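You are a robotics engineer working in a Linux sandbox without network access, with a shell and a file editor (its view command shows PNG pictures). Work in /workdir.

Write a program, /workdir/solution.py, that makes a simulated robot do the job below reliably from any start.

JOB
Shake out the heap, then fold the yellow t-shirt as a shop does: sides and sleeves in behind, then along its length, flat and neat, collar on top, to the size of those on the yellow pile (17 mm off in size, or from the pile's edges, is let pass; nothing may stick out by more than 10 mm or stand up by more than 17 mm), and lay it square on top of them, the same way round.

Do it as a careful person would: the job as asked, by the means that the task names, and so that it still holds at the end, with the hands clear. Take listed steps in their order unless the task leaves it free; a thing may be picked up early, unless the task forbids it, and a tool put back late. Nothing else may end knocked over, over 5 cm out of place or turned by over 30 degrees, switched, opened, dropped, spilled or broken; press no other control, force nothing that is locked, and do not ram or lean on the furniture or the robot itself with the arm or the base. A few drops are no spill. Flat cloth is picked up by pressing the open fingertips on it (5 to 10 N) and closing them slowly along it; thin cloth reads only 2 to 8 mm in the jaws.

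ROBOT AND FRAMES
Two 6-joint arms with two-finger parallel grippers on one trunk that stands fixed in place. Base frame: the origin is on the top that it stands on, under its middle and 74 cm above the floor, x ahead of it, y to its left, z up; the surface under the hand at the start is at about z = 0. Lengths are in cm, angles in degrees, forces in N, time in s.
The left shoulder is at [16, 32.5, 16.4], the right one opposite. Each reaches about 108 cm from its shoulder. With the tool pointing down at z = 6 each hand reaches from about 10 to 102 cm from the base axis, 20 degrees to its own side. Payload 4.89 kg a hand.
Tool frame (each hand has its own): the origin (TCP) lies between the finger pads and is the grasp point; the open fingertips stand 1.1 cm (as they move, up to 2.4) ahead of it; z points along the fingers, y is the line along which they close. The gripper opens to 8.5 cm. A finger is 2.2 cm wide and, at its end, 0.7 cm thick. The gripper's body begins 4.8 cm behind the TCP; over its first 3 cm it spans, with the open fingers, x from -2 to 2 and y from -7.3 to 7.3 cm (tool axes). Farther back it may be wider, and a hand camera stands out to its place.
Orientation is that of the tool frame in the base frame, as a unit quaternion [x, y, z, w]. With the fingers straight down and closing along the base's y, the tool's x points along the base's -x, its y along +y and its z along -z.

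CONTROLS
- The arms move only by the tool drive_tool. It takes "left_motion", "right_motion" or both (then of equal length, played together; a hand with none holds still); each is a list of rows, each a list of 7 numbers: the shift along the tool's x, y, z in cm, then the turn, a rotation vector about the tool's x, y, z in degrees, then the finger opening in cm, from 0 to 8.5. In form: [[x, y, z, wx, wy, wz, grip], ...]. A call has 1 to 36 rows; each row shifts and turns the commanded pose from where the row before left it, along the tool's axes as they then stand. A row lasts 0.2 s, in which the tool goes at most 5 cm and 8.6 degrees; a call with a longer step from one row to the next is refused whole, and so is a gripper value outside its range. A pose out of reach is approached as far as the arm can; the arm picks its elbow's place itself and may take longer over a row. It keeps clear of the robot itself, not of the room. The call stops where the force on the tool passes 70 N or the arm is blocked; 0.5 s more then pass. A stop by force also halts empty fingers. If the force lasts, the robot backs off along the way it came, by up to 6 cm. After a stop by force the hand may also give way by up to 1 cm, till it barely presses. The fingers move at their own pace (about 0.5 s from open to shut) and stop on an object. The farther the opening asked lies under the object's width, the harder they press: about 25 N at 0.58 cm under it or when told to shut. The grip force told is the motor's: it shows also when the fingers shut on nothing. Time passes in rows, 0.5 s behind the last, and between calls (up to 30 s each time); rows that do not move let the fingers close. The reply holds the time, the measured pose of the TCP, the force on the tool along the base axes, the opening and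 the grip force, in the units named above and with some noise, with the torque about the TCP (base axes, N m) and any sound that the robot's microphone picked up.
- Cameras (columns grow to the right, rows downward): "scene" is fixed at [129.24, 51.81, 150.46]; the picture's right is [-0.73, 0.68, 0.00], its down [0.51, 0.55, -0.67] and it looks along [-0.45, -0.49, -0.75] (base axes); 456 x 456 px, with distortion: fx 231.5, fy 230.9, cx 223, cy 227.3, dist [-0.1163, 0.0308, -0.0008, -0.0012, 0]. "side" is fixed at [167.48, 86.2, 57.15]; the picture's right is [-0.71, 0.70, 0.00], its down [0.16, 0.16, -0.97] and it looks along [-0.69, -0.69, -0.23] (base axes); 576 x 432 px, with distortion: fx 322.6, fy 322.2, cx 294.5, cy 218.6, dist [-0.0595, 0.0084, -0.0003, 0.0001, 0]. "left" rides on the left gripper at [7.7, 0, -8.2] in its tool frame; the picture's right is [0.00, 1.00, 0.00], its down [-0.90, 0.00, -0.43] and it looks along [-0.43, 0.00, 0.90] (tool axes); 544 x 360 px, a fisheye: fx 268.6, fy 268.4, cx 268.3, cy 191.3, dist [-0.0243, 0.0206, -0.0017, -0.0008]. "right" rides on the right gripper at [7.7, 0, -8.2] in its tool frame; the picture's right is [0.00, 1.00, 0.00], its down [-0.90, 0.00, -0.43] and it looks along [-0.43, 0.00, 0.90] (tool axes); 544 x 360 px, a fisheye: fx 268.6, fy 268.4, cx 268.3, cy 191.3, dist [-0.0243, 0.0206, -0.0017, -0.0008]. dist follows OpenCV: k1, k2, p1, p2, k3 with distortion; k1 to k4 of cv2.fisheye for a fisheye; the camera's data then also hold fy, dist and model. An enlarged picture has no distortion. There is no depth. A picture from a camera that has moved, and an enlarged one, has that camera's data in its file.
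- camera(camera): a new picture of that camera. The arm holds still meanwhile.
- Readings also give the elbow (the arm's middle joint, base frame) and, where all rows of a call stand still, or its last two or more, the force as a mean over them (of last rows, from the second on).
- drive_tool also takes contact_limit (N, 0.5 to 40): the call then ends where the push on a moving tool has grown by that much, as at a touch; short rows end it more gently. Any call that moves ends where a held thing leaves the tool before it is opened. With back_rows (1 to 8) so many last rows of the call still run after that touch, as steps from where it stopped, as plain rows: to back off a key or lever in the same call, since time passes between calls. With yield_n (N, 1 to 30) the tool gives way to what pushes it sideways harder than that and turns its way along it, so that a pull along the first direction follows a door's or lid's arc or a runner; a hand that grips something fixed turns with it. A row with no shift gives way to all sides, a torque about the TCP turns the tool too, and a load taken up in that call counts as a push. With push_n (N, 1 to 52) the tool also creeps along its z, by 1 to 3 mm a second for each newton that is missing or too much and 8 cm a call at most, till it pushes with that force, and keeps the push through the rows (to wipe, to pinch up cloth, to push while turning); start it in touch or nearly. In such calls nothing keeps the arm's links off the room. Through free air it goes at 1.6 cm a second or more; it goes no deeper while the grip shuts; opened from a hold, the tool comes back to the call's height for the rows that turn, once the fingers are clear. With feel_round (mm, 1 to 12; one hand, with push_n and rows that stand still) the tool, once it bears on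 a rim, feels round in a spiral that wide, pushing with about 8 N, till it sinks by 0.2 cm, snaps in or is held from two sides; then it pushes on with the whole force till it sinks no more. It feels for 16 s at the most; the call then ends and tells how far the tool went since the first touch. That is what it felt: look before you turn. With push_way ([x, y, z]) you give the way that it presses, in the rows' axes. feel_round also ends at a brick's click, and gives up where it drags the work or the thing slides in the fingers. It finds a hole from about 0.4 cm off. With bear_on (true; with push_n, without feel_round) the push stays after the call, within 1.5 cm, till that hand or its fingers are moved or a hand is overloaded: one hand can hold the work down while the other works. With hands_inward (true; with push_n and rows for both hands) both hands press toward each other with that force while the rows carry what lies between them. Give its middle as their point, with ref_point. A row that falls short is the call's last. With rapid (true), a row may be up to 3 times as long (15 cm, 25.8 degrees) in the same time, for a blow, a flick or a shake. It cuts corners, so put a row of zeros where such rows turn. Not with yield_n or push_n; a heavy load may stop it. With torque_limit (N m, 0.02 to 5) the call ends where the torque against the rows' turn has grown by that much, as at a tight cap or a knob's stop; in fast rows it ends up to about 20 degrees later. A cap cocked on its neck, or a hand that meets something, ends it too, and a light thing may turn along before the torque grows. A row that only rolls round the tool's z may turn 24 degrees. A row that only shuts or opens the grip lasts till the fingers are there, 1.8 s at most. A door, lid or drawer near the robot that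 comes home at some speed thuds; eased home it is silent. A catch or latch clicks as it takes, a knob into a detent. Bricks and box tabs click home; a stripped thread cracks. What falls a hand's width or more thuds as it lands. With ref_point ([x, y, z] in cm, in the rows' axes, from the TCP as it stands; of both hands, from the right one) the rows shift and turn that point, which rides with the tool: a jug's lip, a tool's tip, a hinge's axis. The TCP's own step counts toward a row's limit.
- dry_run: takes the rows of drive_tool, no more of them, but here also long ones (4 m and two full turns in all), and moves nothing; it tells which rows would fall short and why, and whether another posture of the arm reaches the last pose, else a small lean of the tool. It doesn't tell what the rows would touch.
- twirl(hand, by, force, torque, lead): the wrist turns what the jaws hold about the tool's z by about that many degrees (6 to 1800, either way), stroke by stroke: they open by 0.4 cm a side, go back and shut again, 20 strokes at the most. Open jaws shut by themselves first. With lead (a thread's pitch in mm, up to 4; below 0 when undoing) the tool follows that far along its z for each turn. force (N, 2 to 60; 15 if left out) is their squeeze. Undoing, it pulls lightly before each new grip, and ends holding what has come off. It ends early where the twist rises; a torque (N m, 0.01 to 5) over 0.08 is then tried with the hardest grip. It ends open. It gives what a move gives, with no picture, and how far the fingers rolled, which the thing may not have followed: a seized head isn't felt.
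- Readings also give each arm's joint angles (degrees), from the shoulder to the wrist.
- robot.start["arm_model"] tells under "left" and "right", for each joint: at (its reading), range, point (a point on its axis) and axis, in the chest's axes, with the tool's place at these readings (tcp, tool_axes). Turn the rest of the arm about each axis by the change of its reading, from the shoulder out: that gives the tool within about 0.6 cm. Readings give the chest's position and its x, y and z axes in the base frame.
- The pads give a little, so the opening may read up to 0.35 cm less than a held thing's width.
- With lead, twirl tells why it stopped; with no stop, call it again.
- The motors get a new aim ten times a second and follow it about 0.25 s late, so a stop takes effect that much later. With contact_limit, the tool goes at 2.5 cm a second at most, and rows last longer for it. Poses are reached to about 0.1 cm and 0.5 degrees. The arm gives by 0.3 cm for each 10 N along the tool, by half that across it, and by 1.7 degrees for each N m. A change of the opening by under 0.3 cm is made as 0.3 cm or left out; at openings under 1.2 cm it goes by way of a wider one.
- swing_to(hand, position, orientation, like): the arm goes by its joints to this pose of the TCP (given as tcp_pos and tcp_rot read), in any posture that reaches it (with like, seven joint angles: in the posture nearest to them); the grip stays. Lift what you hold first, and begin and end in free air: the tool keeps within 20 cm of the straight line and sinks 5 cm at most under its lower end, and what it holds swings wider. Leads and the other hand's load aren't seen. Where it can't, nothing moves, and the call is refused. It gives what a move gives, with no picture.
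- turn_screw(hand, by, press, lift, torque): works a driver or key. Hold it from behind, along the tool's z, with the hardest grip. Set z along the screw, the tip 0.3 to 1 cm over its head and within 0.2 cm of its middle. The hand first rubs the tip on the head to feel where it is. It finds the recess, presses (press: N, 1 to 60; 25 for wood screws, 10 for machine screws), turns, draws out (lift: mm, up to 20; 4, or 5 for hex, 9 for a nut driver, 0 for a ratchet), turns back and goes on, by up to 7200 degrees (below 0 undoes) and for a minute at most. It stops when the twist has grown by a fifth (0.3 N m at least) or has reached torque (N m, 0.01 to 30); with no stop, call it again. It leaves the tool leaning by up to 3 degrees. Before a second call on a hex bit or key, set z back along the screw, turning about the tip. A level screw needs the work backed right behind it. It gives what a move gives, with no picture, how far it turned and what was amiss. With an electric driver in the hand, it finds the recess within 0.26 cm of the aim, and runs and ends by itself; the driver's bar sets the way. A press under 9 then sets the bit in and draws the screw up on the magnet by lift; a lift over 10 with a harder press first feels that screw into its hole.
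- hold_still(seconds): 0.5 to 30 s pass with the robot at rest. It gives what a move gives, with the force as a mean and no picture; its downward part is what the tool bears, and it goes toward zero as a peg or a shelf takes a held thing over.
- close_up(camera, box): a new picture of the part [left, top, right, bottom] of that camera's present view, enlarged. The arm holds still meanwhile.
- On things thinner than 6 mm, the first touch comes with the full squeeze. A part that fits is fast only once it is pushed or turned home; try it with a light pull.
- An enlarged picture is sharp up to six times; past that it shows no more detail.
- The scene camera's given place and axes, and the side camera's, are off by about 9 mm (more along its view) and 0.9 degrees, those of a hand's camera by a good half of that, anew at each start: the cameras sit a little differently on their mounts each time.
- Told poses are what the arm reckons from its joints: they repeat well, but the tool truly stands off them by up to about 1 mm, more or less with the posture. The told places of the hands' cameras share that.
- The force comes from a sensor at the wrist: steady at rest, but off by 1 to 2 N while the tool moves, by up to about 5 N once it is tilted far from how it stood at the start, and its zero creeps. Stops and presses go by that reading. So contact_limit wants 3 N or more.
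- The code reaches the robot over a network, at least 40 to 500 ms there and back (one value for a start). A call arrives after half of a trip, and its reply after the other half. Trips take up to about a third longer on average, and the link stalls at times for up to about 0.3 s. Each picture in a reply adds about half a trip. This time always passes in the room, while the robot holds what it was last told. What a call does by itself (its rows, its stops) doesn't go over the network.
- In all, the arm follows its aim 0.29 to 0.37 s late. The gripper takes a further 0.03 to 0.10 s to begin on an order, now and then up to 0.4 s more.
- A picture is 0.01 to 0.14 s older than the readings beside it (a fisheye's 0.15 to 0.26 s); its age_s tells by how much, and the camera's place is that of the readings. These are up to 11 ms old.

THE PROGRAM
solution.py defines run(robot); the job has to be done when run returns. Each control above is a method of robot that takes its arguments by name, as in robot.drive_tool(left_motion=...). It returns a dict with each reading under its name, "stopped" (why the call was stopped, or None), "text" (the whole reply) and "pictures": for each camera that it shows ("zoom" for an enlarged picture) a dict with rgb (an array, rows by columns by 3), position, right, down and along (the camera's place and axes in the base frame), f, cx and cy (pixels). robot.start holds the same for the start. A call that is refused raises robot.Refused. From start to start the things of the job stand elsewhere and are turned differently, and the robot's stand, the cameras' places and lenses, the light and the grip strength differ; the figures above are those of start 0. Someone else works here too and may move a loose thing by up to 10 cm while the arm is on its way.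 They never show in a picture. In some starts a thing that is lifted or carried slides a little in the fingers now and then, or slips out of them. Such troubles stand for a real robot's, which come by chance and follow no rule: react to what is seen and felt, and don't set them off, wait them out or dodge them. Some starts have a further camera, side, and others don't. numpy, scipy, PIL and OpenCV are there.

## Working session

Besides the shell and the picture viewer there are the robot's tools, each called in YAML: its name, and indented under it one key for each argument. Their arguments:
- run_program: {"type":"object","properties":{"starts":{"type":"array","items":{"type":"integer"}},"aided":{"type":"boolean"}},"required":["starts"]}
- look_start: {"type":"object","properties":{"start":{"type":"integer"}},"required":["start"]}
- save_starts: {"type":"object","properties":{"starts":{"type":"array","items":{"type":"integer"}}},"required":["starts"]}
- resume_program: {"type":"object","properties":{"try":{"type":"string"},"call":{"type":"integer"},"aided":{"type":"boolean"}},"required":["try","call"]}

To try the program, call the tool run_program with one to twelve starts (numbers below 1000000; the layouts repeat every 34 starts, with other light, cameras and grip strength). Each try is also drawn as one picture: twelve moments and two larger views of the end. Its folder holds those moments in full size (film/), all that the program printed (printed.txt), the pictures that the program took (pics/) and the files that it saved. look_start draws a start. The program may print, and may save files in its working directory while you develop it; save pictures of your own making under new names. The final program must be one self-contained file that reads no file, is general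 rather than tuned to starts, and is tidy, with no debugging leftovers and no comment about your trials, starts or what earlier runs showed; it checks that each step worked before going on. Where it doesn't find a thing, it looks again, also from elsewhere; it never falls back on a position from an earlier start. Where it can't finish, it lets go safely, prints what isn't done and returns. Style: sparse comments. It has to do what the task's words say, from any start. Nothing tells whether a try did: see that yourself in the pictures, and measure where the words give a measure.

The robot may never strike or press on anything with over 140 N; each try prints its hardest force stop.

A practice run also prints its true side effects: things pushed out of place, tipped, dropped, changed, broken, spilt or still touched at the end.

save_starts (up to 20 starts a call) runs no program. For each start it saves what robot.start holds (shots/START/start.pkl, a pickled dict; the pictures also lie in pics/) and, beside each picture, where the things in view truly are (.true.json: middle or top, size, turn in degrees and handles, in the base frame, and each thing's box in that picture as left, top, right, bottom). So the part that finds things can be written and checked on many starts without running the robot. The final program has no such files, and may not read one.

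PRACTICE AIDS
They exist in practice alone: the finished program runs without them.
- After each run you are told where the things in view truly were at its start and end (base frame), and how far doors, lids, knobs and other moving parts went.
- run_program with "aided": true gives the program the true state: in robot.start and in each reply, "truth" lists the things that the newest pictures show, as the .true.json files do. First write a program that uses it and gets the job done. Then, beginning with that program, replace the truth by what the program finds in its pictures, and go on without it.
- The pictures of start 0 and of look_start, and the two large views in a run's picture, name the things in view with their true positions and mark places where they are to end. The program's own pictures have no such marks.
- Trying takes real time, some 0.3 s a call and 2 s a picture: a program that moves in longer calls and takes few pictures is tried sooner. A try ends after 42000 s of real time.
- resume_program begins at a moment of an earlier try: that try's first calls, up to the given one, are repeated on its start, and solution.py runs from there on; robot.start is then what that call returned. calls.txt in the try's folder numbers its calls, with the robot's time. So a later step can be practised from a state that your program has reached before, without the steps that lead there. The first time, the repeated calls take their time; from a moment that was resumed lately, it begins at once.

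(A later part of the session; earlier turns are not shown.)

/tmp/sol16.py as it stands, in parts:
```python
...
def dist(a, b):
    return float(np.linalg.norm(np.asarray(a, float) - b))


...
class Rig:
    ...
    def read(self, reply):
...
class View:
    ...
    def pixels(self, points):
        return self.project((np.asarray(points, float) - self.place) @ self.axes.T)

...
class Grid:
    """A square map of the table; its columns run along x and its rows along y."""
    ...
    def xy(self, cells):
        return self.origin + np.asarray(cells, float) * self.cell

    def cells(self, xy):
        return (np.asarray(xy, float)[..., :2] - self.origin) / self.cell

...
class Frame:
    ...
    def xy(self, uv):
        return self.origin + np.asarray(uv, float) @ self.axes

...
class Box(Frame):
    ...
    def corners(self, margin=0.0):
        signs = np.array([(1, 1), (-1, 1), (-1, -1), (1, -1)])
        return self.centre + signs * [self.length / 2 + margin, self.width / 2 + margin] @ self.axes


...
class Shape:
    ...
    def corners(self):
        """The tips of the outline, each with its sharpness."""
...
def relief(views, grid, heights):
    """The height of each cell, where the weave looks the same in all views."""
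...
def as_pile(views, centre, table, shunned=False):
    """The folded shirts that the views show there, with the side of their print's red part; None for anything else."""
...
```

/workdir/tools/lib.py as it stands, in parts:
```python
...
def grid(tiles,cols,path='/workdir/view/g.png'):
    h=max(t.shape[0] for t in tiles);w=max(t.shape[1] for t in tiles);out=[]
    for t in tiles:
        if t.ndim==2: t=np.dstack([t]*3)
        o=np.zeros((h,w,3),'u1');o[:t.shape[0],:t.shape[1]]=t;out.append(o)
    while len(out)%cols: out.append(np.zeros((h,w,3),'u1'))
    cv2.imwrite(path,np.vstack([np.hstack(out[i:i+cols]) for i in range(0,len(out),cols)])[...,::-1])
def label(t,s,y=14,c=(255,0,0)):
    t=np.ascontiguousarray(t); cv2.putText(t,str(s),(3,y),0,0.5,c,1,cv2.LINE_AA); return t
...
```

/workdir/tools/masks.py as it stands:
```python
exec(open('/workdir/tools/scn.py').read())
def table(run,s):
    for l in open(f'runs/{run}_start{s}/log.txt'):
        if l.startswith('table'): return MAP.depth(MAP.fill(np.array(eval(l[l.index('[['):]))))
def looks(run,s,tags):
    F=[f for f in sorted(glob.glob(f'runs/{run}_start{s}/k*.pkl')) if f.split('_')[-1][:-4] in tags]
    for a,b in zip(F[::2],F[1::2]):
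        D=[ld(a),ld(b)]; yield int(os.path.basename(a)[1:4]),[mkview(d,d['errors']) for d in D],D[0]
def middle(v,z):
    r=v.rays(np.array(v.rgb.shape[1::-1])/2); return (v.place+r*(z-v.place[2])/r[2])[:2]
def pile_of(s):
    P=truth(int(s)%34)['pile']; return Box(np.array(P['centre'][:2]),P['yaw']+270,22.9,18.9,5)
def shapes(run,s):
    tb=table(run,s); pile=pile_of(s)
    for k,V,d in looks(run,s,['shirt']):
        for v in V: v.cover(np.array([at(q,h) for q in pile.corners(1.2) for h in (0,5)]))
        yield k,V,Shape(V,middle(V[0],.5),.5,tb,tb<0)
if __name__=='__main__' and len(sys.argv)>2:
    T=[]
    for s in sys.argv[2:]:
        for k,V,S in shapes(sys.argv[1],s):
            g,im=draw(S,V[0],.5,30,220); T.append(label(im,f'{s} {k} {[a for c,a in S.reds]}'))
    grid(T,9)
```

```bash
cd /workdir; cat src/i_eyes.py src/dev.py
```

```text
# ---------------------------------------------------------------- looking

SURVEY = [pose((48, 26), 50, 0, 8.5, (8, 0)), pose((42, 26), 48, -75, 8.5, (3, -10)),
          pose((22, 18), 48, 0, 8.5, (45, 0)), pose((45, 25), 45, 70, 8.5, (3, 8))]
MIRROR = np.array([1, -1, 1, -1, 1, -1, 1])


class Eyes:
    """The two hand cameras."""

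    def __init__(self, rig):
        self.rig, self.errors, self.table = rig, np.zeros((2, 6)), None
        self.lenses = [View(rig.robot.start["pictures"][hand]) for hand in HANDS]
        rot = rotations(rig.state[0])
        self.mount_place, self.mount_axes = (self.lenses[0].place - rig.state[0, :3]) @ rot, self.lenses[0].axes @ rot

    def shoot(self, i, around=None):
        if around is None:
            reply = self.rig.robot.camera(camera=HANDS[i])
        else:
            spots = self._pixels(i, self.rig.state[i], around)
            limit = self.lenses[i].clear.shape[::-1]
            box = np.clip([spots.min(0), spots.max(0)], 0, limit).round().astype(int)
            reply = self.rig.robot.close_up(camera=HANDS[i], box=box.ravel().tolist())
        view = View(reply["pictures"][HANDS[i] if around is None else "zoom"], i)
        view.hide(*blockers(self.rig.arms, self.rig.state, i))
        view.remount(self.errors[i])
        keep(TAG[0], dict(pic=reply["pictures"][HANDS[i] if around is None else "zoom"], state=self.rig.state.copy(), truth=reply.get("truth"), cam=HANDS[i], errors=self.errors))  # dev
        tell(reply)  # dev
        return view

    def survey(self, rise=0.0):
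        views = []
        for state in SURVEY:
            state = changed(state, (0, -rise, rise))
            self.rig.travel(state, state * MIRROR)
            self.rig.settle()
            views += [self.shoot(0), self.shoot(1)]
        self.errors = calibrate(views)
        return views

    def _camera(self, states):
        rots = rotations(states)
        return states[..., :3] + rots @ self.mount_place, self.mount_axes @ rots.swapaxes(-1, -2)

    def _pixels(self, i, states, points):
        places, axes = self._camera(states)
        return self.lenses[i].project((points - places[..., None, :]) @ axes.swapaxes(-1, -2))

    def _vantage(self, points, distance, earlier, apart):
        """The hand, and the states of both, for a good view of the points from above and not as the earlier ones."""
        rig, count, middle, best = self.rig, 400, points.mean(0), (np.inf,)
        for i in (0, 1):
            states = np.zeros((count, 2, 7))
            yaws = rig.random.uniform(-np.pi, np.pi, count)
            states[:, i, 3], states[..., 6] = np.degrees(yaws), 8.5
            states[:, i, 4:6] = 14 * np.c_[np.cos(yaws), np.sin(yaws)] + rig.random.normal(0, 14, (count, 2))
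            places, axes = self._camera(states[:, i])
            sights = unit(axes[:, 2] - 0.21 * axes[:, 1])
            farther = rig.random.uniform(0.85, 1.15, (count, 1))
            states[:, i, :3] = middle - distance * farther * sights - places
            costs = (1 + sights[:, 2]) * 30 + 10 * (farther[:, 0] - 1) ** 2
            costs += np.linalg.norm(states[:, i, :3] - rig.state[i, :3], axis=1) / 50
            costs += np.abs([rig.unwound(i, state)[3] - rig.state[i, 3] for state in states[:, i]]) / 90
            for view in earlier:
                costs += np.maximum(0, apart - np.degrees(np.arccos(sights @ unit(middle - view.place)))) ** 2 / 10
            spots = self._pixels(i, states[:, i], points)
            outside = ((spots < 5) | (spots > np.array(self.lenses[i].clear.shape[::-1]) - 5)).any(-1)
            eyes = self._camera(states[:, i])[0][:, None] + 0 * points
            lines = np.stack([eyes + unit(points - eyes), points + 0 * eyes], -2)
            for k, parked in enumerate(self._parking(1 - i)):
                states[:, 1 - i] = parked
                links, radii = blockers(rig.arms, states, i)
                hidden = outside | (segment_gaps(lines, links) < radii).any(-1)
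                total = costs + 40 * hidden.mean(1) + 3 * strain(rig.room(states)) + 0.7 * (k > 0)
                total += np.maximum(0, -15 - MAP.sample(self.table, states[..., :2])).sum(1)
                best = min(best, (total.min(), i, states[total.argmin()].copy()), key=lambda entry: entry[0])
        return best[1:]

    def _parking(self, i):
        state, arm = self.rig.state[i], self.rig.arms[i]
        ways = [way * np.sign(arm.base[1]) for way in (-50, 0, 50, 110)]
        return [changed(state, z=max(state[2], 20), grip=8.5)] + [pose(arm.base[:2] + 36 * heading(way), 30, way, 8.5) for way in ways]

    def look(self, centre, z, radius, distance, apart=18.0, enlarged=True):
        """Two views of that disc, from directions that many degrees apart."""
        points = np.array([at(centre + radius * share * heading(way), z) for share in (0.5, 1) for way in range(0, 360, 30)])
        points = points[enlarged | (MAP.sample(self.table, points[:, :2]) > -2)]
        views = []
        for _ in range(6):
            i, states = self._vantage(points, distance, views, apart)
            try:
                self.rig.travel(*states)
            except Trouble as trouble:
                print("Looking from elsewhere:", trouble)
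                continue
            self.rig.settle()
            views.append(self.shoot(i, points if enlarged else None))
            if len(views) == 2:
                return views
        raise Trouble("the cameras cannot be brought over the work")


class Shape:
    """The outline of one yellow thing on a level plane, and the middle of its print's red part (None if unseen)."""

    def __init__(self, views, centre, z, table, shunned, border=-0.5):
        self.grid = grid = Grid(centre, 45, 0.2)
        xy = grid.points()[..., :2]
        allowed = (MAP.sample(table, xy) > 0) & (MAP.sample(shunned, xy) < 0.5)
        seen, yellow, patches, red = zip(*(self._layers(*view.flat(grid, z), allowed) for view in views))
        pieces = grid.pieces(grid.close(votes(yellow, seen) > 0.99, -0.35), 100)
        if not pieces:
            raise Trouble("nothing yellow is seen there")
        self.mask = ndimage.binary_fill_holes(pieces[0])
        self.depth, self.rim, self.inner = grid.depth(self.mask), grid.outline(self.mask), xy[self.mask][::7]
        self.area, self.centre = self.mask.sum() * grid.cell ** 2, self.inner.mean(0)
        within = grid.grow(grid.fill(hull(self.rim)), -border)
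        reds = grid.pieces((votes(red, seen) > 0.4) & within, 8)
        self.red = xy[reds[0]].mean(0) if reds else None
        self.printed = xy[reds[0] | (votes(patches, seen) > 0.4) & within & grid.grow(reds[0], 8)].mean(0) if reds else None
        self.reds = [(xy[r].mean(0).round(1).tolist(), round(r.sum() * 0.04, 1)) for r in reds]  # dev
        self.cut = (grid.sample(grid.depth(np.any(seen, axis=0)), self.rim) < 0.7).mean()

    def _layers(self, rgb, seen, allowed):
        grid = self.grid
        yellow, red = colours(rgb, seen & allowed)
        yellow = grid.close(yellow & seen & allowed, 0.3)
        shade = grey(rgb)
        busy = (grid.blur((shade - grid.blur(shade, 0.5)) ** 2, 0.6) > 0.075 ** 2) & seen & allowed
        patches, red = (grid.close(grid.close(busy & layer, 0.4), -thin) for layer, thin in ((~yellow, 0.9), (red, 0.5)))
        return seen, ndimage.binary_fill_holes(yellow), patches, red

    def red_side(self, frame):
        """How far the print's red part lies toward v, from the print's middle and the shirt's; 0 without a print."""
        return 0.0 if self.red is None else frame.uv(2 * self.red - self.printed)[1]

    def inside(self, point, depth):
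        """The nearest spot that lies that deep in the cloth."""
        deep = self.grid.points()[self.depth >= depth][:, :2]
        return deep[np.linalg.norm(deep - point, axis=1).argmin()]

    def hem(self, halves=(HALF_WIDTH, HALF_WIDTH), reach=13.0, angles=range(0, 360, 10)):
        """The frame in which the hem and the ends of the two sides fit the outline best, and their mean miss."""
        marks = np.array([(LENGTH, v) for v in np.linspace(1.5 - halves[1], halves[0] - 1.5, 12)]
                         + [(LENGTH - u, v) for u in np.linspace(2, reach, 8) for v in (halves[0], -halves[1])])

        def misses(guess):
            return self.grid.sample(self.depth, Frame(guess[:2], guess[2]).xy(marks - [LENGTH, 0]))

        def miss(guess):
            printed = self.red is not None and (self.red - guess[:2]) @ heading(guess[2]) > -10
            return np.minimum(np.abs(misses(guess)), 2.5).mean() + printed

        guesses = []
        for angle in angles:
            u, v = Frame((0, 0), angle).uv(self.inner).T
            band = v[u > u.max() - 10]
            guesses.append([*Frame((0, 0), angle).xy((u.max() - 1, (band.min() + band.max() - halves[0] + halves[1]) / 2)), angle])
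        fits = [least_squares(misses, guess, loss="cauchy", f_scale=0.5, x_scale=[1, 1, 4], diff_step=1e-3).x for guess in sorted(guesses, key=miss)[:6]]
        best = min(fits, key=miss)
        return Frame(best[:2] - LENGTH * heading(best[2]), best[2]), miss(best)

    def edge(self, frame, side, low, high):
        """How far out the outline runs on that side, at each cm between the two u."""
        u, v = frame.uv(self.rim).T
        return np.array([np.max(side * v[np.abs(u - spot) < 0.5], initial=0.0) for spot in np.arange(low, high + 0.1)])

    def lies_flat(self, frame):
        """Whether the shirt lies face down at its full length, with both shoulders and sleeves out."""
        u, v = frame.uv(self.rim).T
        tucked = -self.grid.sample(self.depth, frame.xy(np.concatenate([SHOULDER, SHOULDER * [1, -1]]))).min()
        log("   tucked", round(tucked, 1), "top", u.min().round(1), "reach", v.max().round(1), v.min().round(1))  # dev
        return self.red is None and u.min() < 2.2 and tucked < 2.5 and min(v.max(), -v.min()) > 18

    def hem_lays_worth(self, frame):
        """How often in a row it is worth laying the shirt out by this hem."""
        u, v = frame.uv(self.rim).T
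        log("   armpits", [u[side * v > HALF_WIDTH + 1.5].max(initial=0).round(1) for side in (1, -1)])  # dev
        return 0 if u[np.abs(v) > HALF_WIDTH + 1.5].max(initial=0) > 30 else 4 if u.min() < 2.2 else 2

    def squared(self, frame, sides, half):
        """The frame that runs along the folded edges."""
        offsets = np.mean([side * (self.edge(frame, side, 6, 41) - half) for side in sides], axis=0)
        slope, offset = np.polyfit(np.arange(6, 42), offsets, 1)
        return Frame(frame.xy((0, offset)), frame.angle + math.degrees(slope))

    def jut(self, box):
        return box.outside(self.rim).max()

    def hem_corner(self, frame, side, across, depth):
        """The spot that far across the hem and that deep in it."""
        end = self.edge(Frame(frame.origin, frame.angle - 90), 1, -side * across, -side * across)[0]
        return self.inside(frame.xy((min(end, LENGTH + 1) - depth, side * across)), depth - 0.1)

    def side_grips(self, frame, side):
        """The tip of the sleeve and the corner of the hem on that side, as (u, v)."""
        u, v = frame.uv(self.rim).T
        k = np.argmax(np.where(u < 22, side * v - 0.45 * u, -np.inf))
        tip = np.array([u[k], v[k]])
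        sleeve = frame.uv(self.inside(frame.xy(tip + 1.5 * unit([14, side * 15] - tip)), 1.1))
        return np.array([sleeve, (LENGTH - 1.6, side * (np.median(self.edge(frame, side, LENGTH - 4, LENGTH - 2)) - 1.1))])

    def sleeve_area(self, frame, side):
        u, v = frame.uv(self.inner).T
        return self.area * np.mean((u < 24) & (side * v > HALF_WIDTH + 0.8))

    def box(self, angle, exact=False):
        """The rectangle of a folded shirt whose u runs along that angle, about or exactly."""
        frame = Frame(self.centre, angle)
        for _ in range(2):
            reach = int(np.ptp(frame.uv(self.rim)[:, 0]) / 2 - 4)
            left, right = (self.edge(frame, side, -reach, reach) for side in (1, -1))
            middle = (left - right) / 2
            slope, offset = (0.0, np.median(middle[reach:])) if exact else np.polyfit(np.arange(-reach, reach + 1), middle, 1)
            frame = Frame(frame.xy((0, offset)), frame.angle + math.degrees(math.atan(slope)))
        ahead, behind = (np.percentile(self.edge(Frame(frame.origin, frame.angle - 90), side, -7, 7), 80) for side in (1, -1))
        return Box(frame.xy(((ahead - behind) / 2, 0)), frame.angle, ahead + behind, np.median(left + right))

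    def corners(self):
        """The tips of the outline, each with its sharpness."""
        ring = hull(self.rim)
        near = [(np.linalg.norm(self.inner - point, axis=1) < 3.5).sum() * 7 * self.grid.cell ** 2 for point in ring]
        chosen = []
        for k in np.argsort(near):
            if all(dist(ring[k], point) > 5 for point, _ in chosen):
                chosen.append((ring[k], 1 - near[k] / (0.5 * math.pi * 3.5 ** 2)))
        return chosen


def relief(views, grid, heights):
    """The height of each cell, where the weave looks the same in all views."""
    def weave(view, z):
        image = cv2.cvtColor(view.flat(grid, z)[0], cv2.COLOR_RGB2GRAY)
        image = grid.blur(image, 0.08) - grid.blur(image, 0.5)
        return image / np.sqrt(grid.blur(image ** 2, 0.6) + 2.0)

    costs = np.array([grid.blur(np.var([weave(view, z) for view in views], axis=0), 0.7) for z in heights])
    best = np.clip(costs.argmin(0), 1, len(heights) - 2)
    below, there, above = (np.take_along_axis(costs, best[None] + k, 0)[0] for k in (-1, 0, 1))
    return heights[best] + (heights[1] - heights[0]) * np.clip((below - above) / (2 * (below - 2 * there + above) + 1e-9), -1, 1)


def pile_shape(views, centre, z, table, shunned=False):
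    return Shape(views, centre, z, table, shunned | (np.linalg.norm(MAP.points()[..., :2] - centre, axis=-1) > 19), 2.0)


def as_pile(views, centre, table, shunned=False):
    """The folded shirts that the views show there, with the side of their print's red part; None for anything else."""
    heights = relief(views, Grid(centre, 6, 0.1), np.arange(0.5, 14, 0.25))
    top = float(np.median(heights))
    shape = pile_shape(views, centre, top - 0.8, table, shunned)
    middle, sides, angle = cv2.minAreaRect(shape.rim.astype(np.float32))
    log("as_pile", top, np.median(np.abs(heights - top)), shape.area / np.prod(sides), sides, shape.reds, shape.cut)  # dev
    if np.median(np.abs(heights - top)) > 0.4 or shape.area < 0.82 * np.prod(sides) or shape.red is None:
        return None
    angle += 90 * (sides[1] > sides[0])
    box = shape.box(angle + 180 * ((shape.red - middle) @ heading(angle) < 0))
    pile = Box(box.centre, box.angle, box.length + 0.7, box.width + 0.7, top + 0.6)
    pile.red_side, pile.red = shape.red_side(pile), pile.uv(shape.red)
    log("pile", pile.centre.round(2), np.round([pile.angle, pile.length, pile.width, pile.top, pile.red_side], 2))  # dev
    return pile


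class Top:
    """What lies on top of the pile."""

    def __init__(self, views, pile, table):
        grid = Grid(pile.centre, 14, 0.1)
        self.pile, self.shape = pile, pile_shape(views, pile.centre, pile.top + 0.6, table)
        spots = grid.points()[::5, ::5, :2]
        inner = pile.outside(spots) < -2.5
        heights = ndimage.median_filter(relief(views, grid, np.arange(2, 16, 0.25))[::5, ::5], 7)[inner] - pile.top
        self.summit = spots[inner][np.argsort(heights)[-8]]  # dev
        self.raised = spots[inner][heights > 0.3]
        self.covered, self.peak = (heights > 0.3).mean(), np.percentile(heights, 99)

    def neat(self):
        """Whether a shirt covers the pile flatly, within its edges and with the print where theirs is."""
        shift = np.inf if self.shape.red is None else np.abs(self.pile.uv(self.shape.red) - self.pile.red + [1.0, 0]).max()
        log("top covered %.2f peak %.2f jut %.2f" % (self.covered, self.peak, self.shape.jut(self.pile)), "print", None if self.shape.red is None else (self.pile.uv(self.shape.red) - self.pile.red).round(2), self.shape.reds)  # dev
        return self.covered > 0.85 and self.peak < 4.5 and self.shape.jut(self.pile) < 2.2 and shift < 2.2

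    def grips(self):
        """Pairs of spots far apart on what lies there."""
        reaches = [self.raised @ heading(self.pile.angle + turn) for turn in (40, -40, 90, 0)]
        return [self.raised[[reach.argmin(), reach.argmax()]] for reach in reaches if np.ptp(reach) > 11]


import pickle, time
T0 = time.time()
COUNT = [0]
def keep(name, obj):
    COUNT[0] += 1
    with open("k%03d_%s.pkl" % (COUNT[0], name), "wb") as f: pickle.dump(obj, f)
def log(*a):
    with open("log.txt", "a") as f: print(*a, file=f)
def say(rig, tag):
    L = rig.reply
    log(tag, "t=%.1f real=%.0f" % (L["clock"], time.time() - T0), *[f"{h[0]}:{L[h+'_tcp_pos']} F{L[h+'_wrist_force']} w{L[h+'_width']}" for h in HANDS], L["stopped"] or "")
def tee(rep):
    for t in rep.get("truth", []):
        if t["name"] == "yellow t-shirt": return t
TAG = ["x"]
def tell(rep):
    t = tee(rep)
    if t: log("   ", COUNT[0], TAG[0], t["own_corners"], t["neck"], t["lies_open"], t["top_z"], "real=%.0f" % (time.time() - T0))
class Budget(Exception): pass
def budget():
    if time.time() - T0 > LIMIT[0]: raise Budget()
LIMIT = [3000]
CAMS = {}
KEYS = {(41, 59, 28, 39, 5, 34): 0, (40, 49, 28, 39, 5, 32): 1, (56, 3, 30, 51, -50, 27): 2, (52, 58, 37, 39, 2, 32): 3, (41, 60, 29, 39, 4, 30): 4, (40, 45, 36, 39, 2, 36): 5, (41, 52, 34, 47, 1, 29): 6, (44, 55, 31, 46, 9, 31): 7, (40, 46, 36, 39, 5, 35): 8, (54, 14, 33, 59, -49, 34): 9, (42, 55, 35, 39, 4, 34): 10, (56, 7, 29, 47, -46, 31): 11, (41, 54, 29, 47, 2, 30): 12, (39, 54, 32, 56, 2, 31): 13, (60, 2, 30, 54, -47, 35): 14, (54, 57, 26, 47, 8, 36): 15, (47, 1, 27, 45, -34, 37): 16, (46, 11, 37, 58, -37, 35): 17, (45, 61, 30, 38, 7, 37): 18, (55, 10, 28, 48, -36, 35): 19, (44, 56, 30, 39, 5, 33): 20, (55, 11, 27, 56, -36, 34): 21, (44, 60, 27, 39, 3, 36): 22, (37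, 55, 27, 39, 2, 35): 23, (45, 52, 28, 39, 3, 36): 24, (55, 10, 32, 60, -51, 34): 25, (42, 58, 34, 47, 3, 32): 26, (46, 62, 29, 47, 1, 27): 27, (42, 60, 31, 46, 9, 30): 28, (56, 6, 37, 55, -33, 35): 29, (44, 51, 28, 39, 5, 37): 30, (47, 63, 29, 39, 3, 35): 31, (52, 56, 35, 39, 0, 36): 32, (39, 52, 32, 47, 9, 32): 33}
def which(robot):
    k = np.array(robot.start['left_tcp_pos'] + robot.start['right_tcp_pos'])
    return min(KEYS.items(), key=lambda e: dist(e[0], k))[1]

VARIANTS = {}
def setup(robot):
    log("start", which(robot))
def snap(rig, point, half, tag):
    if "side" not in rig.robot.start["pictures"] or not hasattr(rig.robot, "dry_run"): return
    v = View(rig.robot.start["pictures"]["side"]); c = v.pixels(point); r = half * v.focal[0] / dist(v.place, point)
    try:
        rep = rig.robot.close_up(camera="side", box=np.clip([c - r, c + r], 0, v.clear.shape[::-1]).round().astype(int).ravel().tolist())
    except rig.robot.Refused as e: return log("snap refused", e)
    keep("side-" + tag, dict(pic=rep["pictures"]["zoom"], truth=rep.get("truth"))); TAG0 = TAG[0]; TAG[0] = tag; tell(rep); TAG[0] = TAG0
```

```bash
cd /workdir; for s in 1 2 5 9 0 25 19 11 26; do echo "== $s"; grep -E "^(plan|sleeves|tug|strip|box|top|squaring|pat|AGAIN|TROUBLE|BUDGET|EXTRAS|refit)| final | end |left the tool" runs/016_start$s/log.txt | sed -E 's/^ +[0-9]+ (final|end) .*\] ([0-9.]+ [0-9.]+) real.*/\1 \2/' | cut -c1-150 | uniq; done
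```

```text
== 1
plan tips 36.1 (240, 150) lay [33. 16.] 75 -1 pinch [[[14.9, 28.5, 2.5, 136.7, 18.2, -17.1, 0.0], [9.6, 7.6, 2.4, 226.7, 0.0, 0.0, 0.0]]]
plan hem 53.1 (0, 0) lay [ 20. -21.] -105 1 pinch [[[12.8, -6.2, 2.5, -14.6, 24.2, -6.3, 0.0], [40.1, -13.3, 2.5, 165.4, 14.5, -3.8, 0.0]]]
plan hem 35.0 (180, 180) lay [ 23. -19.] -120 1 pinch [[[33.8, -24.7, 2.4, -13.4, 9.7, -2.3, 0.0], [5.6, -18.0, 2.4, 166.6, -29.2, 7.0, 0.0]]]
sleeves [22, 50]
tug -67.23351150298643 7
sleeves [30, 38] [47.7 14.5] 244.5 0.87
sleeves [62, 68] [42.  15.7] 241.7 0.11
refit [np.float32(0.08), np.float32(0.94)]
refit [np.float32(0.53), np.float32(1.09)]
strip [41.6 14.3] [242.3  43.5  17.6   0.4] [17.1 17.5 17.8 17.9 17.8 17.6 17.5 17.7 17.7 17.6 17.6 17.6 17.5 17.5
box [41.1 14.2] [242.3  22.   18.    0.4 240.5]
final 0.28 8.7
top covered 0.99 peak 3.32 jut 0.66 print [-1.14 -0.34] [([44.9, 33.4], np.float64(38.8))]
end 0.28 8.7
squaring 0.022222222222222227
final 0.27 8.7
top covered 0.98 peak 3.22 jut 0.52 print [-1.03  0.16] [([45.1, 33.9], np.float64(35.8))]
pat 0.015555555555555559 [10.   3.3]
final 0.27 8.6
top covered 0.97 peak 3.10 jut 0.62 print [-0.9  -0.14] [([45.2, 33.6], np.float64(30.2))]
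== 2
plan tips 10.7 (180, 0) lay [ 35. -24.] -90 1 pinch [[[39.9, -20.3, 2.5, -58.7, 10.4, -17.1, 0.0], [28.3, -1.4, 2.5, -58.7, -13.0, 21.4, 0.0]]]
plan hem 10.3 (0, 0) lay [57. -2.] 0 1 pinch [[[22.2, 2.9, 2.4, -0.4, -5.0, 0.0, 0.0], [50.2, 2.7, 2.4, 179.6, 10.0, -0.1, 0.0]]]
sleeves [31, 38]
tug -50.28832857592128 -7
sleeves [56, 59] [ 15.  -12.4] 365.1 0.19
sleeves [66, 66] [15.5 -6.2] 370.4 0.21
refit [np.float32(0.43), np.float32(1.65)]
refit [np.float32(0.18), np.float32(1.06)]
strip [17.4 -6.5] [370.9  43.2  17.6   0.4] [16.6 17.  17.4 17.6 17.5 17.6 17.5 17.5 17.5 17.6 17.6 17.7 17.7 17.7
box [17.9 -6.3] [370.9  22.1  18.4   0.5 371.9]
final 0.27 8.7
top covered 1.00 peak 3.56 jut 1.33 print [-1.8  -0.98] [([31.4, -47.7], np.float64(35.0))]
end 0.27 8.7
squaring 0.4659453706428999
final 0.27 8.7
top covered 1.00 peak 3.42 jut 1.13 print [-1.58 -0.93] [([31.2, -47.7], np.float64(36.1))]
pat 0.015555555555555566 [ 9.3 -3.5]
final 0.27 8.7
top covered 0.99 peak 3.16 jut 1.14 print [-1.18 -1.39] [([30.8, -47.3], np.float64(32.8))]
== 5
plan tips 17.3 (180, 90) lay [32. 22.] 90 1 pinch [[[9.5, 7.3, 2.4, 256.1, 2.4, 9.7, 0.0], [15.5, 28.1, 2.4, 346.1, 34.0, -8.4, 0.0]]]
plan hem 15.8 (0, 0) lay [ 28. -14.] -120 -1 pinch [[[46.1, -8.6, 2.4, -182.0, 10.0, -0.4, 0.0], [17.7, -7.6, 2.4, -2.0, 5.0, -0.2, 0.0]]]
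plan hem 16.0 (0, 0) lay [ 28. -14.] -120 -1 pinch [[[16.3, -8.2, 2.4, -32.3, 8.5, -5.3, 0.0], [39.7, -23.0, 2.4, 147.7, 8.5, -5.3, 0.0]]]
sleeves [19, 64]
tug -68.04673384125857 7
sleeves [21, 64] [51.7 16.9] 243.5 0.92
sleeves [45, 81] [46.1 19. ] 240.7 0.17
refit [np.float32(0.12), np.float32(0.96)]
refit [np.float32(0.39), np.float32(1.08)]
strip [44.8 17.5] [242.7  42.9  17.7   0.7] [17.2 17.7 17.9 17.8 17.7 17.6 17.5 17.5 17.6 17.7 17.8 17.7 17.7 17.9
box [44.1 17. ] [242.7  22.2  18.1   0.8 241. ]
final 0.28 8.5
top covered 1.00 peak 3.39 jut 1.33 print [-1.99 -0.07] [([33.7, 42.3], np.float64(35.1))]
end 0.28 8.5
squaring 19.553652332639942
final 0.28 8.3
top covered 1.00 peak 3.28 jut 1.32 print [-1.96 -0.72] [([33.4, 41.8], np.float64(40.0))]
pat inf [2.7 1.3]
== 9
plan tips 4.8 (180, 0) lay [ 46. -21.] -75 1 pinch [[[38.8, -2.1, 2.4, 121.8, -5.3, 8.5, 0.0], [50.2, -20.5, 2.4, 121.8, 5.3, -8.5, 0.0]]]
plan hem 6.6 (0, 0) lay [ 57. -10.] -30 1 pinch [[[55.1, 7.9, 2.4, -163.1, 9.6, 2.9, 0.0], [28.1, -0.3, 2.4, 16.9, -9.6, -2.9, 0.0]]]
plan hem 6.8 (0, 0) lay [ 57. -10.] -30 1 pinch [[[65.5, 2.6, 2.4, -118.0, 4.7, 8.8, 0.0], [52.1, -22.6, 2.4, 62.0, -2.3, -4.4, 0.0]]]
sleeves [50, 43]
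tug -42.862402375290806 7
sleeves [49, 73] [26.7 19.6] 327.6 0.22
sleeves [64, 76] [24. 12.] 324.9 0.09
refit [np.float32(0.31), np.float32(1.0)]
refit [np.float32(0.24), np.float32(1.01)]
strip [23.9  9. ] [326.6  43.4  17.5   0.5] [17.  17.2 17.3 17.5 17.2 17.3 17.2 17.1 17.2 17.4 17.5 17.7 17.8 18.
box [24.3  8.7] [326.6  22.2  18.2   0.4 329.8]
final 0.27 8.1
top covered 1.00 peak 3.04 jut 0.67 print [-0.92 -0.94] [([40.2, -47.1], np.float64(37.4))]
end 0.27 8.1
squaring 0.022222222222222213
final 0.28 8.1
top covered 1.00 peak 3.12 jut 0.56 print [-0.89 -1.27] [([40.0, -46.8], np.float64(37.6))]
pat 0.39429508264934404 [12.5 -3.7]
final 0.28 8.1
top covered 0.99 peak 2.44 jut 0.88 print [-0.57 -1.69] [([39.5, -46.7], np.float64(36.7))]
== 0
plan tips 23.4 (150, 90) lay [38. 21.] 75 1 pinch [[[8.6, 7.7, 2.4, 225.4, 7.0, 7.1, 0.0], [15.0, 28.2, 2.3, 345.4, 38.7, -10.1, 0.0]]]
plan tips 15.1 (210, 0) lay [11.  3.] 165 -1 pinch [[[14.3, 28.0, 2.5, 120.6, 12.7, -21.5, 0.0], [14.2, 8.7, 2.5, 90.6, 0.2, -15.0, 0.0]]]
plan hem 28.3 (0, 0) lay [59. 17.] 30 1 pinch [[[36.2, 6.8, 2.4, -102.2, 2.1, 9.8, 0.0], [30.2, -20.9, 2.4, 77.8, -1.1, -4.9, 0.0]]]
sleeves [24, 34]
tug -45.383801917528324 -7
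sleeves [50, 36] [26.1 -8.4] 30.0 0.6
sleeves [58, 62] [22.2 -1.5] 28.6 0.23
refit [np.float32(0.17), np.float32(1.58)]
refit [np.float32(0.17), np.float32(1.6)]
strip [24.  -1.8] [29.4 43.9 18.2  0.2] [17.4 17.8 17.9 18.1 18.1 18.  18.  18.1 18.2 18.4 18.4 18.4 18.5 18.5
box [24.3 -1.2] [29.4 21.8 18.7  0.2 29.8]
final 0.27 8.5
top covered 1.00 peak 3.52 jut 1.07 print [-0.95 -1.  ] [([35.6, 36.5], np.float64(35.6))]
end 0.27 8.5
squaring inf
pat 0.01555555555555555 [19.8  0.8]
final 0.28 8.2
top covered 1.00 peak 2.81 jut 0.94 print [-1.34 -1.33] [([35.1, 36.6], np.float64(33.7))]
== 25
plan tips 10.6 (180, 0) lay [ 35. -24.] -90 1 pinch [[[40.2, -20.1, 2.5, -58.2, 10.5, -17.0, 0.0], [28.4, -1.1, 2.5, -58.2, -13.2, 21.3, 0.0]]]
plan hem 10.7 (0, 0) lay [57. -2.] 0 1 pinch [[[22.4, 2.1, 2.4, -1.2, -5.0, 0.1, 0.0], [50.4, 1.5, 2.4, 178.8, 10.0, -0.2, 0.0]]]
sleeves [26, 39]
tug -66.31349310391685 -7
sleeves [66, 41] [ 14.4 -11.9] 358.9 0.18
sleeves [71, 66] [14.8 -4.6] 359.4 0.17
refit [np.float32(0.22), np.float32(0.99)]
refit [np.float32(0.21), np.float32(1.06)]
strip [16.  -5.6] [360.1  43.8  18.    0.4] [17.8 18.  18.4 18.2 18.2 18.  18.  18.  18.2 18.2 18.2 17.8 18.  17.8
box [16.7 -5.7] [3.601e+02 2.180e+01 1.840e+01 1.000e-01 3.593e+02]
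final 0.27 8.6
top covered 1.00 peak 3.47 jut 1.96 print [-0.66 -2.36] [([27.3, -48.7], np.float64(40.1))]
end 0.27 8.6
squaring inf
pat inf [11.4  4.7]
== 19
plan tips 4.8 (180, 0) lay [ 46. -21.] -75 1 pinch [[[39.3, -1.9, 2.4, 120.9, -5.1, 8.6, 0.0], [50.3, -20.3, 2.4, 120.9, 5.1, -8.6, 0.0]]]
plan hem 4.7 (0, 0) lay [57. -7.] -30 1 pinch [[[25.5, 2.3, 2.4, 11.3, -9.8, -2.0, 0.0], [53.5, 7.9, 2.4, 191.3, 9.8, 2.0, 0.0]]]
sleeves [26, 43]
tug -68.67205997067454 7
sleeves [29, 71] [25.3 22.6] 325.6 0.17
sleeves [38, 77] [20.9 15.1] 325.7 0.2
refit [np.float32(0.42), np.float32(1.62)]
refit [np.float32(0.4), np.float32(1.68)]
strip [21.5 13.6] [325.6  43.4  16.8   0.4] [15.9 16.3 16.5 16.6 16.7 16.6 16.7 16.7 16.9 16.8 16.9 16.8 17.  17.2
box [22.2 13.8] [3.256e+02 2.140e+01 1.720e+01 3.000e-01 3.281e+02]
final 0.25 8.7
top covered 1.00 peak 3.89 jut 0.18 print [-2.   -1.66] [([45.7, -45.3], np.float64(45.1))]
end 0.25 8.7
squaring 1.1766834406177067
final 0.26 8.7
top covered 1.00 peak 3.79 jut 0.18 print [-1.83 -1.72] [([45.6, -45.2], np.float64(46.0))]
pat 0.16730447791073824 [10.4 -0.4]
final 0.26 8.5
top covered 1.00 peak 3.36 jut 0.36 print [-1.74 -0.9 ] [([45.1, -45.9], np.float64(35.0))]
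== 11
plan tips 10.7 (180, 0) lay [ 35. -24.] -90 1 pinch [[[39.9, -20.1, 2.5, -58.7, 10.4, -17.1, 0.0], [28.4, -1.1, 2.5, -58.7, -13.0, 21.4, 0.0]]]
plan hem 10.4 (0, 0) lay [57. -2.] 0 1 pinch [[[20.4, 2.1, 2.4, 1.2, 5.0, 0.1, 0.0], [48.6, 2.7, 2.4, 181.2, 10.0, 0.2, 0.0]]]
sleeves [25, 45]
tug -66.81465457846826 -7
sleeves [55, 44] [ 15.5 -10.7] -1.5 0.22
sleeves [69, 66] [15.6 -1.7] -3.4 0.18
refit [np.float32(0.13), np.float32(0.97)]
refit [np.float32(0.32), np.float32(1.02)]
strip [17.1 -0.8] [-4.2 43.4 17.9  0.4] [17.7 18.1 18.3 18.1 18.1 18.  17.7 17.9 17.8 17.9 17.9 17.8 17.9 17.9
box [17.8 -0.9] [-4.2 21.7 18.3  0.4 -4.5]
final 0.26 8.7
top covered 0.99 peak 3.67 jut 1.36 print [0.77 0.02] [([29.3, -51.6], np.float64(34.2))]
end 0.26 8.7
squaring 0.6890650796193415
final 0.27 8.7
top covered 1.00 peak 3.71 jut 1.07 print [0.  0.5] [([30.1, -52.0], np.float64(38.4))]
pat 3.559351482872321 [11.4  1. ]
final 0.27 8.7
top covered 0.98 peak 3.24 jut 1.76 print [0.85 0.55] [([29.3, -52.1], np.float64(34.1))]
== 26
plan tips 35.7 (240, 150) lay [33. 16.] 75 -1 pinch [[[14.9, 28.2, 2.5, 136.6, 18.2, -17.2, 0.0], [9.5, 7.5, 2.4, 226.6, 0.0, 0.0, 0.0]]]
plan hem 53.4 (0, 0) lay [ 20. -21.] -105 1 pinch [[[12.8, -5.4, 2.5, -13.1, 24.4, -5.6, 0.0], [40.1, -11.7, 2.5, 166.9, 14.6, -3.4, 0.0]]]
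plan hem 37.3 (180, 0) lay [ 23. -22.] -120 1 pinch [[[33.4, -26.4, 2.4, -10.5, 9.8, -1.8, 0.0], [4.6, -21.0, 2.4, -10.5, -34.4, 6.4, 0.0]]]
sleeves [59, 61]
tug -67.4718925225492 7
sleeves [27, 55] [46.7 12.3] 243.5 0.8
sleeves [62, 74] [40.5 14.5] 241.4 0.17
refit [np.float32(0.16), np.float32(0.97)]
refit [np.float32(0.24), np.float32(1.62)]
strip [39.9 13. ] [240.7  43.4  17.6   0.5] [16.8 16.9 17.2 17.2 17.2 17.2 17.1 17.3 17.5 17.5 17.6 17.7 17.9 18.1
box [39.9 12.8] [240.7  22.7  18.5   0.3 240.9]
final 0.29 8.7
top covered 1.00 peak 3.28 jut 0.80 print [-1.82  0.87] [([44.7, 33.6], np.float64(33.9))]
end 0.29 8.7
squaring 0.02222222222222222
final 0.28 8.7
top covered 1.00 peak 4.06 jut 0.73 print [-1.65  0.99] [([44.9, 33.7], np.float64(37.4))]
pat 0.015555555555555555 [10.3 -4.6]
final 0.29 8.2
top covered 1.00 peak 2.99 jut 0.92 print [-1.36  0.43] [([45.0, 33.1], np.float64(31.9))]
```

```bash
cd /workdir; cat /tmp/top2.py; cat tools/fin.py; ls runs/016_start25 | tr '\n' ' '
```

```text
import sys; ARGS=sys.argv[1:]; sys.argv=sys.argv[:1]
exec(open('/workdir/tools/masks.py').read())
log=lambda *a:None
run=ARGS[0]; T=[]
for s in ARGS[1:]:
    tb=table(run,s); P=pile_of(s); pile=None
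    for k,V,d in looks(run,s,['pile']):
        if dist(middle(V[0],5),P.centre)<12:
            c=pile.centre if pile else P.centre; pile=as_pile(V,c,tb) or pile
    for k,V,d in looks(run,s,['final']):
        t=[t for t in d['truth'] if t['name']=='yellow t-shirt'][0]
        class GG(Grid):
            def points(self,z=0.0):
                uv=Grid.points(self)[...,:2]; return np.dstack([pile.xy(uv),z+0*uv[...,0]])
        gg=GG((11.4,0),14,0.1); H=relief(V,gg,np.arange(2,16,.25)); ins=pile.outside(gg.points()[::5,::5,:2])<-2.5
        out=[]
        for m in (3,5,7):
            h=ndimage.median_filter(H[::5,::5],m)[ins]; out.append(np.percentile(h,[50,90,97,100]).round(1))
        print(s,k,'true top',t['top_z'],'pile top %.2f'%pile.top,*out)
        im=cv2.remap(V[0].rgb,V[0].pixels(gg.points(7)).astype('f4'),None,1)
        hm=cv2.applyColorMap(np.clip((H-4.5)*255/5,0,255).astype('u1'),cv2.COLORMAP_JET)[...,::-1].copy()
        for I in (im,hm): cv2.polylines(I,[gg.cells(pile.uv(P.corners())).round().astype('i4')],True,(0,0,255) if I is im else (255,255,255))
        T+=[label(im,f"{s} top {t['top_z']}"),hm]
grid(T,6)
"""fin.py RUN starts: final views with the true pile outline, relief and side snaps"""
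import sys; ARGS=sys.argv[1:]; sys.argv=sys.argv[:1]
exec(open('/workdir/tools/masks.py').read())
run=ARGS[0]; T=[]; PX=330
for s in ARGS[1:]:
    P=pile_of(s); row=[]
    for k,V,d in looks(run,s,['final']):
        g=Grid((11.45,0),16.5,33/PX); uv=g.points()[...,:2]
        class GG(Grid):
            def points(self,z=0.0): return np.dstack([P.xy(uv),z+0*uv[...,0]])
        gg=GG((11.45,0),16.5,33/PX); H=relief(V,gg,np.arange(0,12,.2))
        im=cv2.remap(V[0].rgb,V[0].pixels(gg.points(6.5)).astype('f4'),None,1)
        hm=cv2.applyColorMap(np.clip((H-4.5)*255/6,0,255).astype('u1'),cv2.COLORMAP_JET)[...,::-1].copy()
        for I in (im,hm): cv2.polylines(I,[g.cells(P.uv(P.corners())).round().astype('i4')],True,(0,0,255) if I is im else (255,255,255))
        ins=(abs(uv[...,0]-11.45)<9.5)&(abs(uv[...,1])<7.5)
        print(s,k,'relief p10/50/90/99',np.percentile(H[ins],[10,50,90,99]).round(1))
        row+=[label(im,f'{s} k{k}'),hm]
    for f in sorted(glob.glob(f'runs/{run}_start{s}/k*side-*.pkl')):
        im=ld(f)['pic']['rgb']; row.append(label(cv2.resize(im,(PX,int(PX*im.shape[0]/im.shape[1])))[:PX],f.split('side-')[1][:-4]))
    T+=row+[np.zeros((PX,PX,3),'u1')]*(-len(row)%5)
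grid(T,5)
calls.txt film film.png k001_survey.pkl k002_survey.pkl k003_survey.pkl k004_survey.pkl k005_survey.pkl k006_survey.pkl k007_survey.pkl k008_survey.pkl k009_pile.pkl k010_pile.pkl k011_shirt.pkl k012_shirt.pkl k013_shirt.pkl k014_shirt.pkl k015_shirt.pkl k016_shirt.pkl k017_shirt.pkl k018_shirt.pkl k019_shirt.pkl k020_shirt.pkl k021_shirt.pkl k022_shirt.pkl k023_shirt.pkl k024_shirt.pkl k025_side-hemfold.pkl k026_shirt.pkl k027_shirt.pkl k028_pile.pkl k029_pile.pkl k030_side-laid.pkl k031_pilebox.pkl k032_noway.pkl k033_final.pkl k034_final.pkl k035_side-end.pkl log.txt pics printed.txt solution.py 
```

```bash
cd /workdir; export OMP_NUM_THREADS=1; cat > /tmp/top3.py <<'E'
import sys; ARGS=sys.argv[1:]; sys.argv=sys.argv[:1]
exec(open('/workdir/tools/masks.py').read())
log=lambda *a:None
run=ARGS[0]; T=[]
for s in ARGS[1:]:
    tb=table(run,s); P=pile_of(s); pile=None
    for k,V,d in looks(run,s,['pile']):
        if dist(middle(V[0],5),P.centre)<12:
            c=pile.centre if pile else P.centre; pile=as_pile(V,c,tb) or pile
    for k,V,d in list(looks(run,s,['final']))[:1]:
        t=[t for t in d['truth'] if t['name']=='yellow t-shirt'][0]
        class GG(Grid):
            def points(self,z=0.0):
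                uv=Grid.points(self)[...,:2]; return np.dstack([pile.xy(uv),z+0*uv[...,0]])
        gg=GG((11.4,0),16,0.1); H=relief(V,gg,np.arange(2,16,.25))
        print(s,k,{a:t[a] for a in t if a not in('box','name')}); print('   pile',pile.centre.round(2),round(pile.angle,1),'true',P.centre,P.angle, 'corners uv',P.uv(np.array(t['own_corners'])[:,:2]).round(1).tolist(), P.uv(t['neck'][:2]).round(1))
        im=cv2.remap(V[0].rgb,V[0].pixels(gg.points(7)).astype('f4'),None,1)
        hm=cv2.applyColorMap(np.clip((H-4.5)*255/5,0,255).astype('u1'),cv2.COLORMAP_JET)[...,::-1].copy()
        for I in (im,hm): cv2.polylines(I,[gg.cells(pile.uv(P.corners())).round().astype('i4')],True,(0,0,255) if I is im else (255,255,255))
        T+=[label(im,f"{s} top {t['top_z']}"),hm]
grid(T,6)
E
python3 /tmp/top3.py 016 1 2 5 9 0 25 19 11 26
```

```text
1 34 {'centre': [43.5, 32.7, 6.4], 'corners': [[33.7, 42.5, 5.6], [31.0, 25.8, 5.7], [50.4, 22.8, 6.8], [54.4, 39.1, 7.1]], 'top_z': 8.7, 'own_corners': [[33.3, 29.8, 5.4], [36.5, 37.6, 5.5], [41.0, 30.4, 7.0], [42.1, 36.4, 7.6]], 'lies_open': 0.28, 'neck': [31.7, 34.8, 5.1]}
   pile [42.04 33.02] 346.1 true [41.6 32.8] 346.0 corners uv [[4.1, -4.9], [5.3, 3.4], [11.4, -2.5], [11.1, 3.6]] [ 1.4 -0.5]
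2 32 {'centre': [31.7, -46.8, 6.3], 'corners': [[43.1, -55.4, 5.4], [43.1, -38.1, 5.5], [23.1, -38.6, 6.8], [22.8, -54.8, 7.6]], 'top_z': 8.7, 'own_corners': [[40.1, -41.8, 5.8], [39.1, -50.2, 5.4], [34.3, -43.4, 7.3], [33.9, -52.2, 7.1]], 'lies_open': 0.27, 'neck': [43.7, -45.9, 5.1]}
   pile [ 33.17 -47.15] 180.6 true [ 33.4 -47.1] 180.0 corners uv [[4.7, -5.3], [5.7, 3.1], [10.5, -3.7], [10.9, 5.1]] [ 1.1 -1.2]
5 34 {'centre': [31.9, 41.5, 6.3], 'corners': [[27.2, 54.8, 5.6], [18.8, 38.1, 5.3], [34.8, 29.6, 6.2], [44.6, 42.8, 7.0]], 'top_z': 8.5, 'own_corners': [[22.0, 43.4, 5.6], [27.5, 49.9, 5.5], [26.8, 40.2, 6.7], [30.6, 45.0, 6.4]], 'lies_open': 0.28, 'neck': [22.1, 47.5, 5.1]}
   pile [31.52 42.31] 325.4 true [31.2 42.3] 325.0 corners uv [[3.3, -4.4], [4.1, 4.1], [9.1, -4.2], [9.4, 1.9]] [ 1. -1.]
9 34 {'centre': [40.5, -45.6, 6.3], 'corners': [[54.7, -46.4, 5.6], [46.4, -32.8, 5.5], [28.7, -42.9, 6.8], [37.0, -57.6, 7.3]], 'top_z': 8.1, 'own_corners': [[46.2, -37.4, 5.4], [50.7, -45.8, 5.4], [40.6, -40.1, 5.9], [45.5, -44.0, 6.2]], 'lies_open': 0.27, 'neck': [50.4, -38.5, 5.1]}
   pile [ 42.2  -45.21] 212.9 true [ 42.3 -44.8] 212.0 corners uv [[4.2, -4.2], [4.9, 5.3], [10.4, -4.9], [8.3, 1.0]] [ 1.2 -1.1]
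0 36 {'centre': [34.1, 38.0, 6.2], 'corners': [[20.1, 39.5, 6.4], [34.1, 25.4, 7.1], [46.2, 35.4, 7.3], [35.1, 51.6, 4.8]], 'top_z': 8.5, 'own_corners': [[23.5, 42.3, 5.7], [33.3, 50.5, 5.9], [31.3, 39.4, 6.2], [35.2, 42.0, 7.1]], 'lies_open': 0.27, 'neck': [25.9, 45.3, 5.2]}
   pile [33.42 38.37] 309.7 true [33.2 38.7] 309.0 corners uv [[2.5, -5.3], [2.3, 7.5], [9.7, -1.0], [10.1, 3.6]] [ 1.7 -1.5]
25 33 {'centre': [29.0, -48.6, 6.2], 'corners': [[41.7, -52.8, 6.0], [35.6, -35.7, 6.2], [18.1, -43.5, 7.7], [22.8, -59.7, 6.7]], 'top_z': 8.6, 'own_corners': [[37.4, -41.7, 5.8], [39.0, -50.0, 6.0], [30.2, -44.5, 6.4], [33.1, -52.5, 7.0]], 'lies_open': 0.27, 'neck': [39.0, -43.1, 5.2]}
   pile [ 30.56 -48.74] 198.7 true [ 30.7 -48.8] 198.0 corners uv [[2.9, -4.7], [3.9, 3.7], [10.6, -4.2], [10.3, 4.3]] [ 1.8 -2.9]
19 32 {'centre': [46.3, -45.6, 6.5], 'corners': [[60.5, -44.7, 6.1], [42.2, -34.6, 7.1], [34.1, -48.5, 6.8], [52.9, -57.7, 5.6]], 'top_z': 8.7, 'own_corners': [[56.8, -47.8, 5.1], [51.8, -53.1, 5.8], [47.7, -43.2, 6.7], [48.2, -45.0, 7.5]], 'lies_open': 0.25, 'neck': [57.0, -50.8, 5.1]}
   pile [ 47.19 -46.34] 153.4 true [ 47.6 -46.6] 153.0 corners uv [[2.7, -3.1], [4.8, 3.9], [12.9, -3.1], [11.6, -1.7]] [ 1.2 -0.5]
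11 34 {'centre': [31.1, -49.9, 6.4], 'corners': [[43.5, -56.5, 5.9], [40.1, -39.4, 6.4], [21.8, -42.2, 8.1], [22.8, -58.8, 7.2]], 'top_z': 8.7, 'own_corners': [[38.7, -45.4, 5.6], [40.7, -53.5, 5.4], [32.1, -47.8, 5.4], [34.3, -52.1, 7.4]], 'lies_open': 0.26, 'neck': [42.3, -48.7, 5.1]}
   pile [ 33.66 -49.63] 185.3 true [ 34.  -49.7] 185.0 corners uv [[6.4, -3.9], [5.1, 4.4], [13.2, -2.1], [11.4, 2.4]] [ 3.1 -0.3]
26 36 {'centre': [43.5, 32.2, 6.2], 'corners': [[35.6, 44.3, 5.5], [29.8, 28.3, 5.1], [49.4, 21.1, 6.7], [55.6, 36.3, 7.2]], 'top_z': 8.7, 'own_corners': [[34.3, 32.1, 5.4], [38.0, 41.6, 5.6], [39.8, 29.1, 6.5], [43.2, 37.9, 6.9]], 'lies_open': 0.29, 'neck': [32.2, 37.0, 5.1]}
   pile [42.22 32.28] 341.0 true [41.9 32.4] 340.0 corners uv [[4.4, -2.9], [4.6, 7.3], [10.6, -3.8], [10.8, 5.6]] [0.8 1. ]
```

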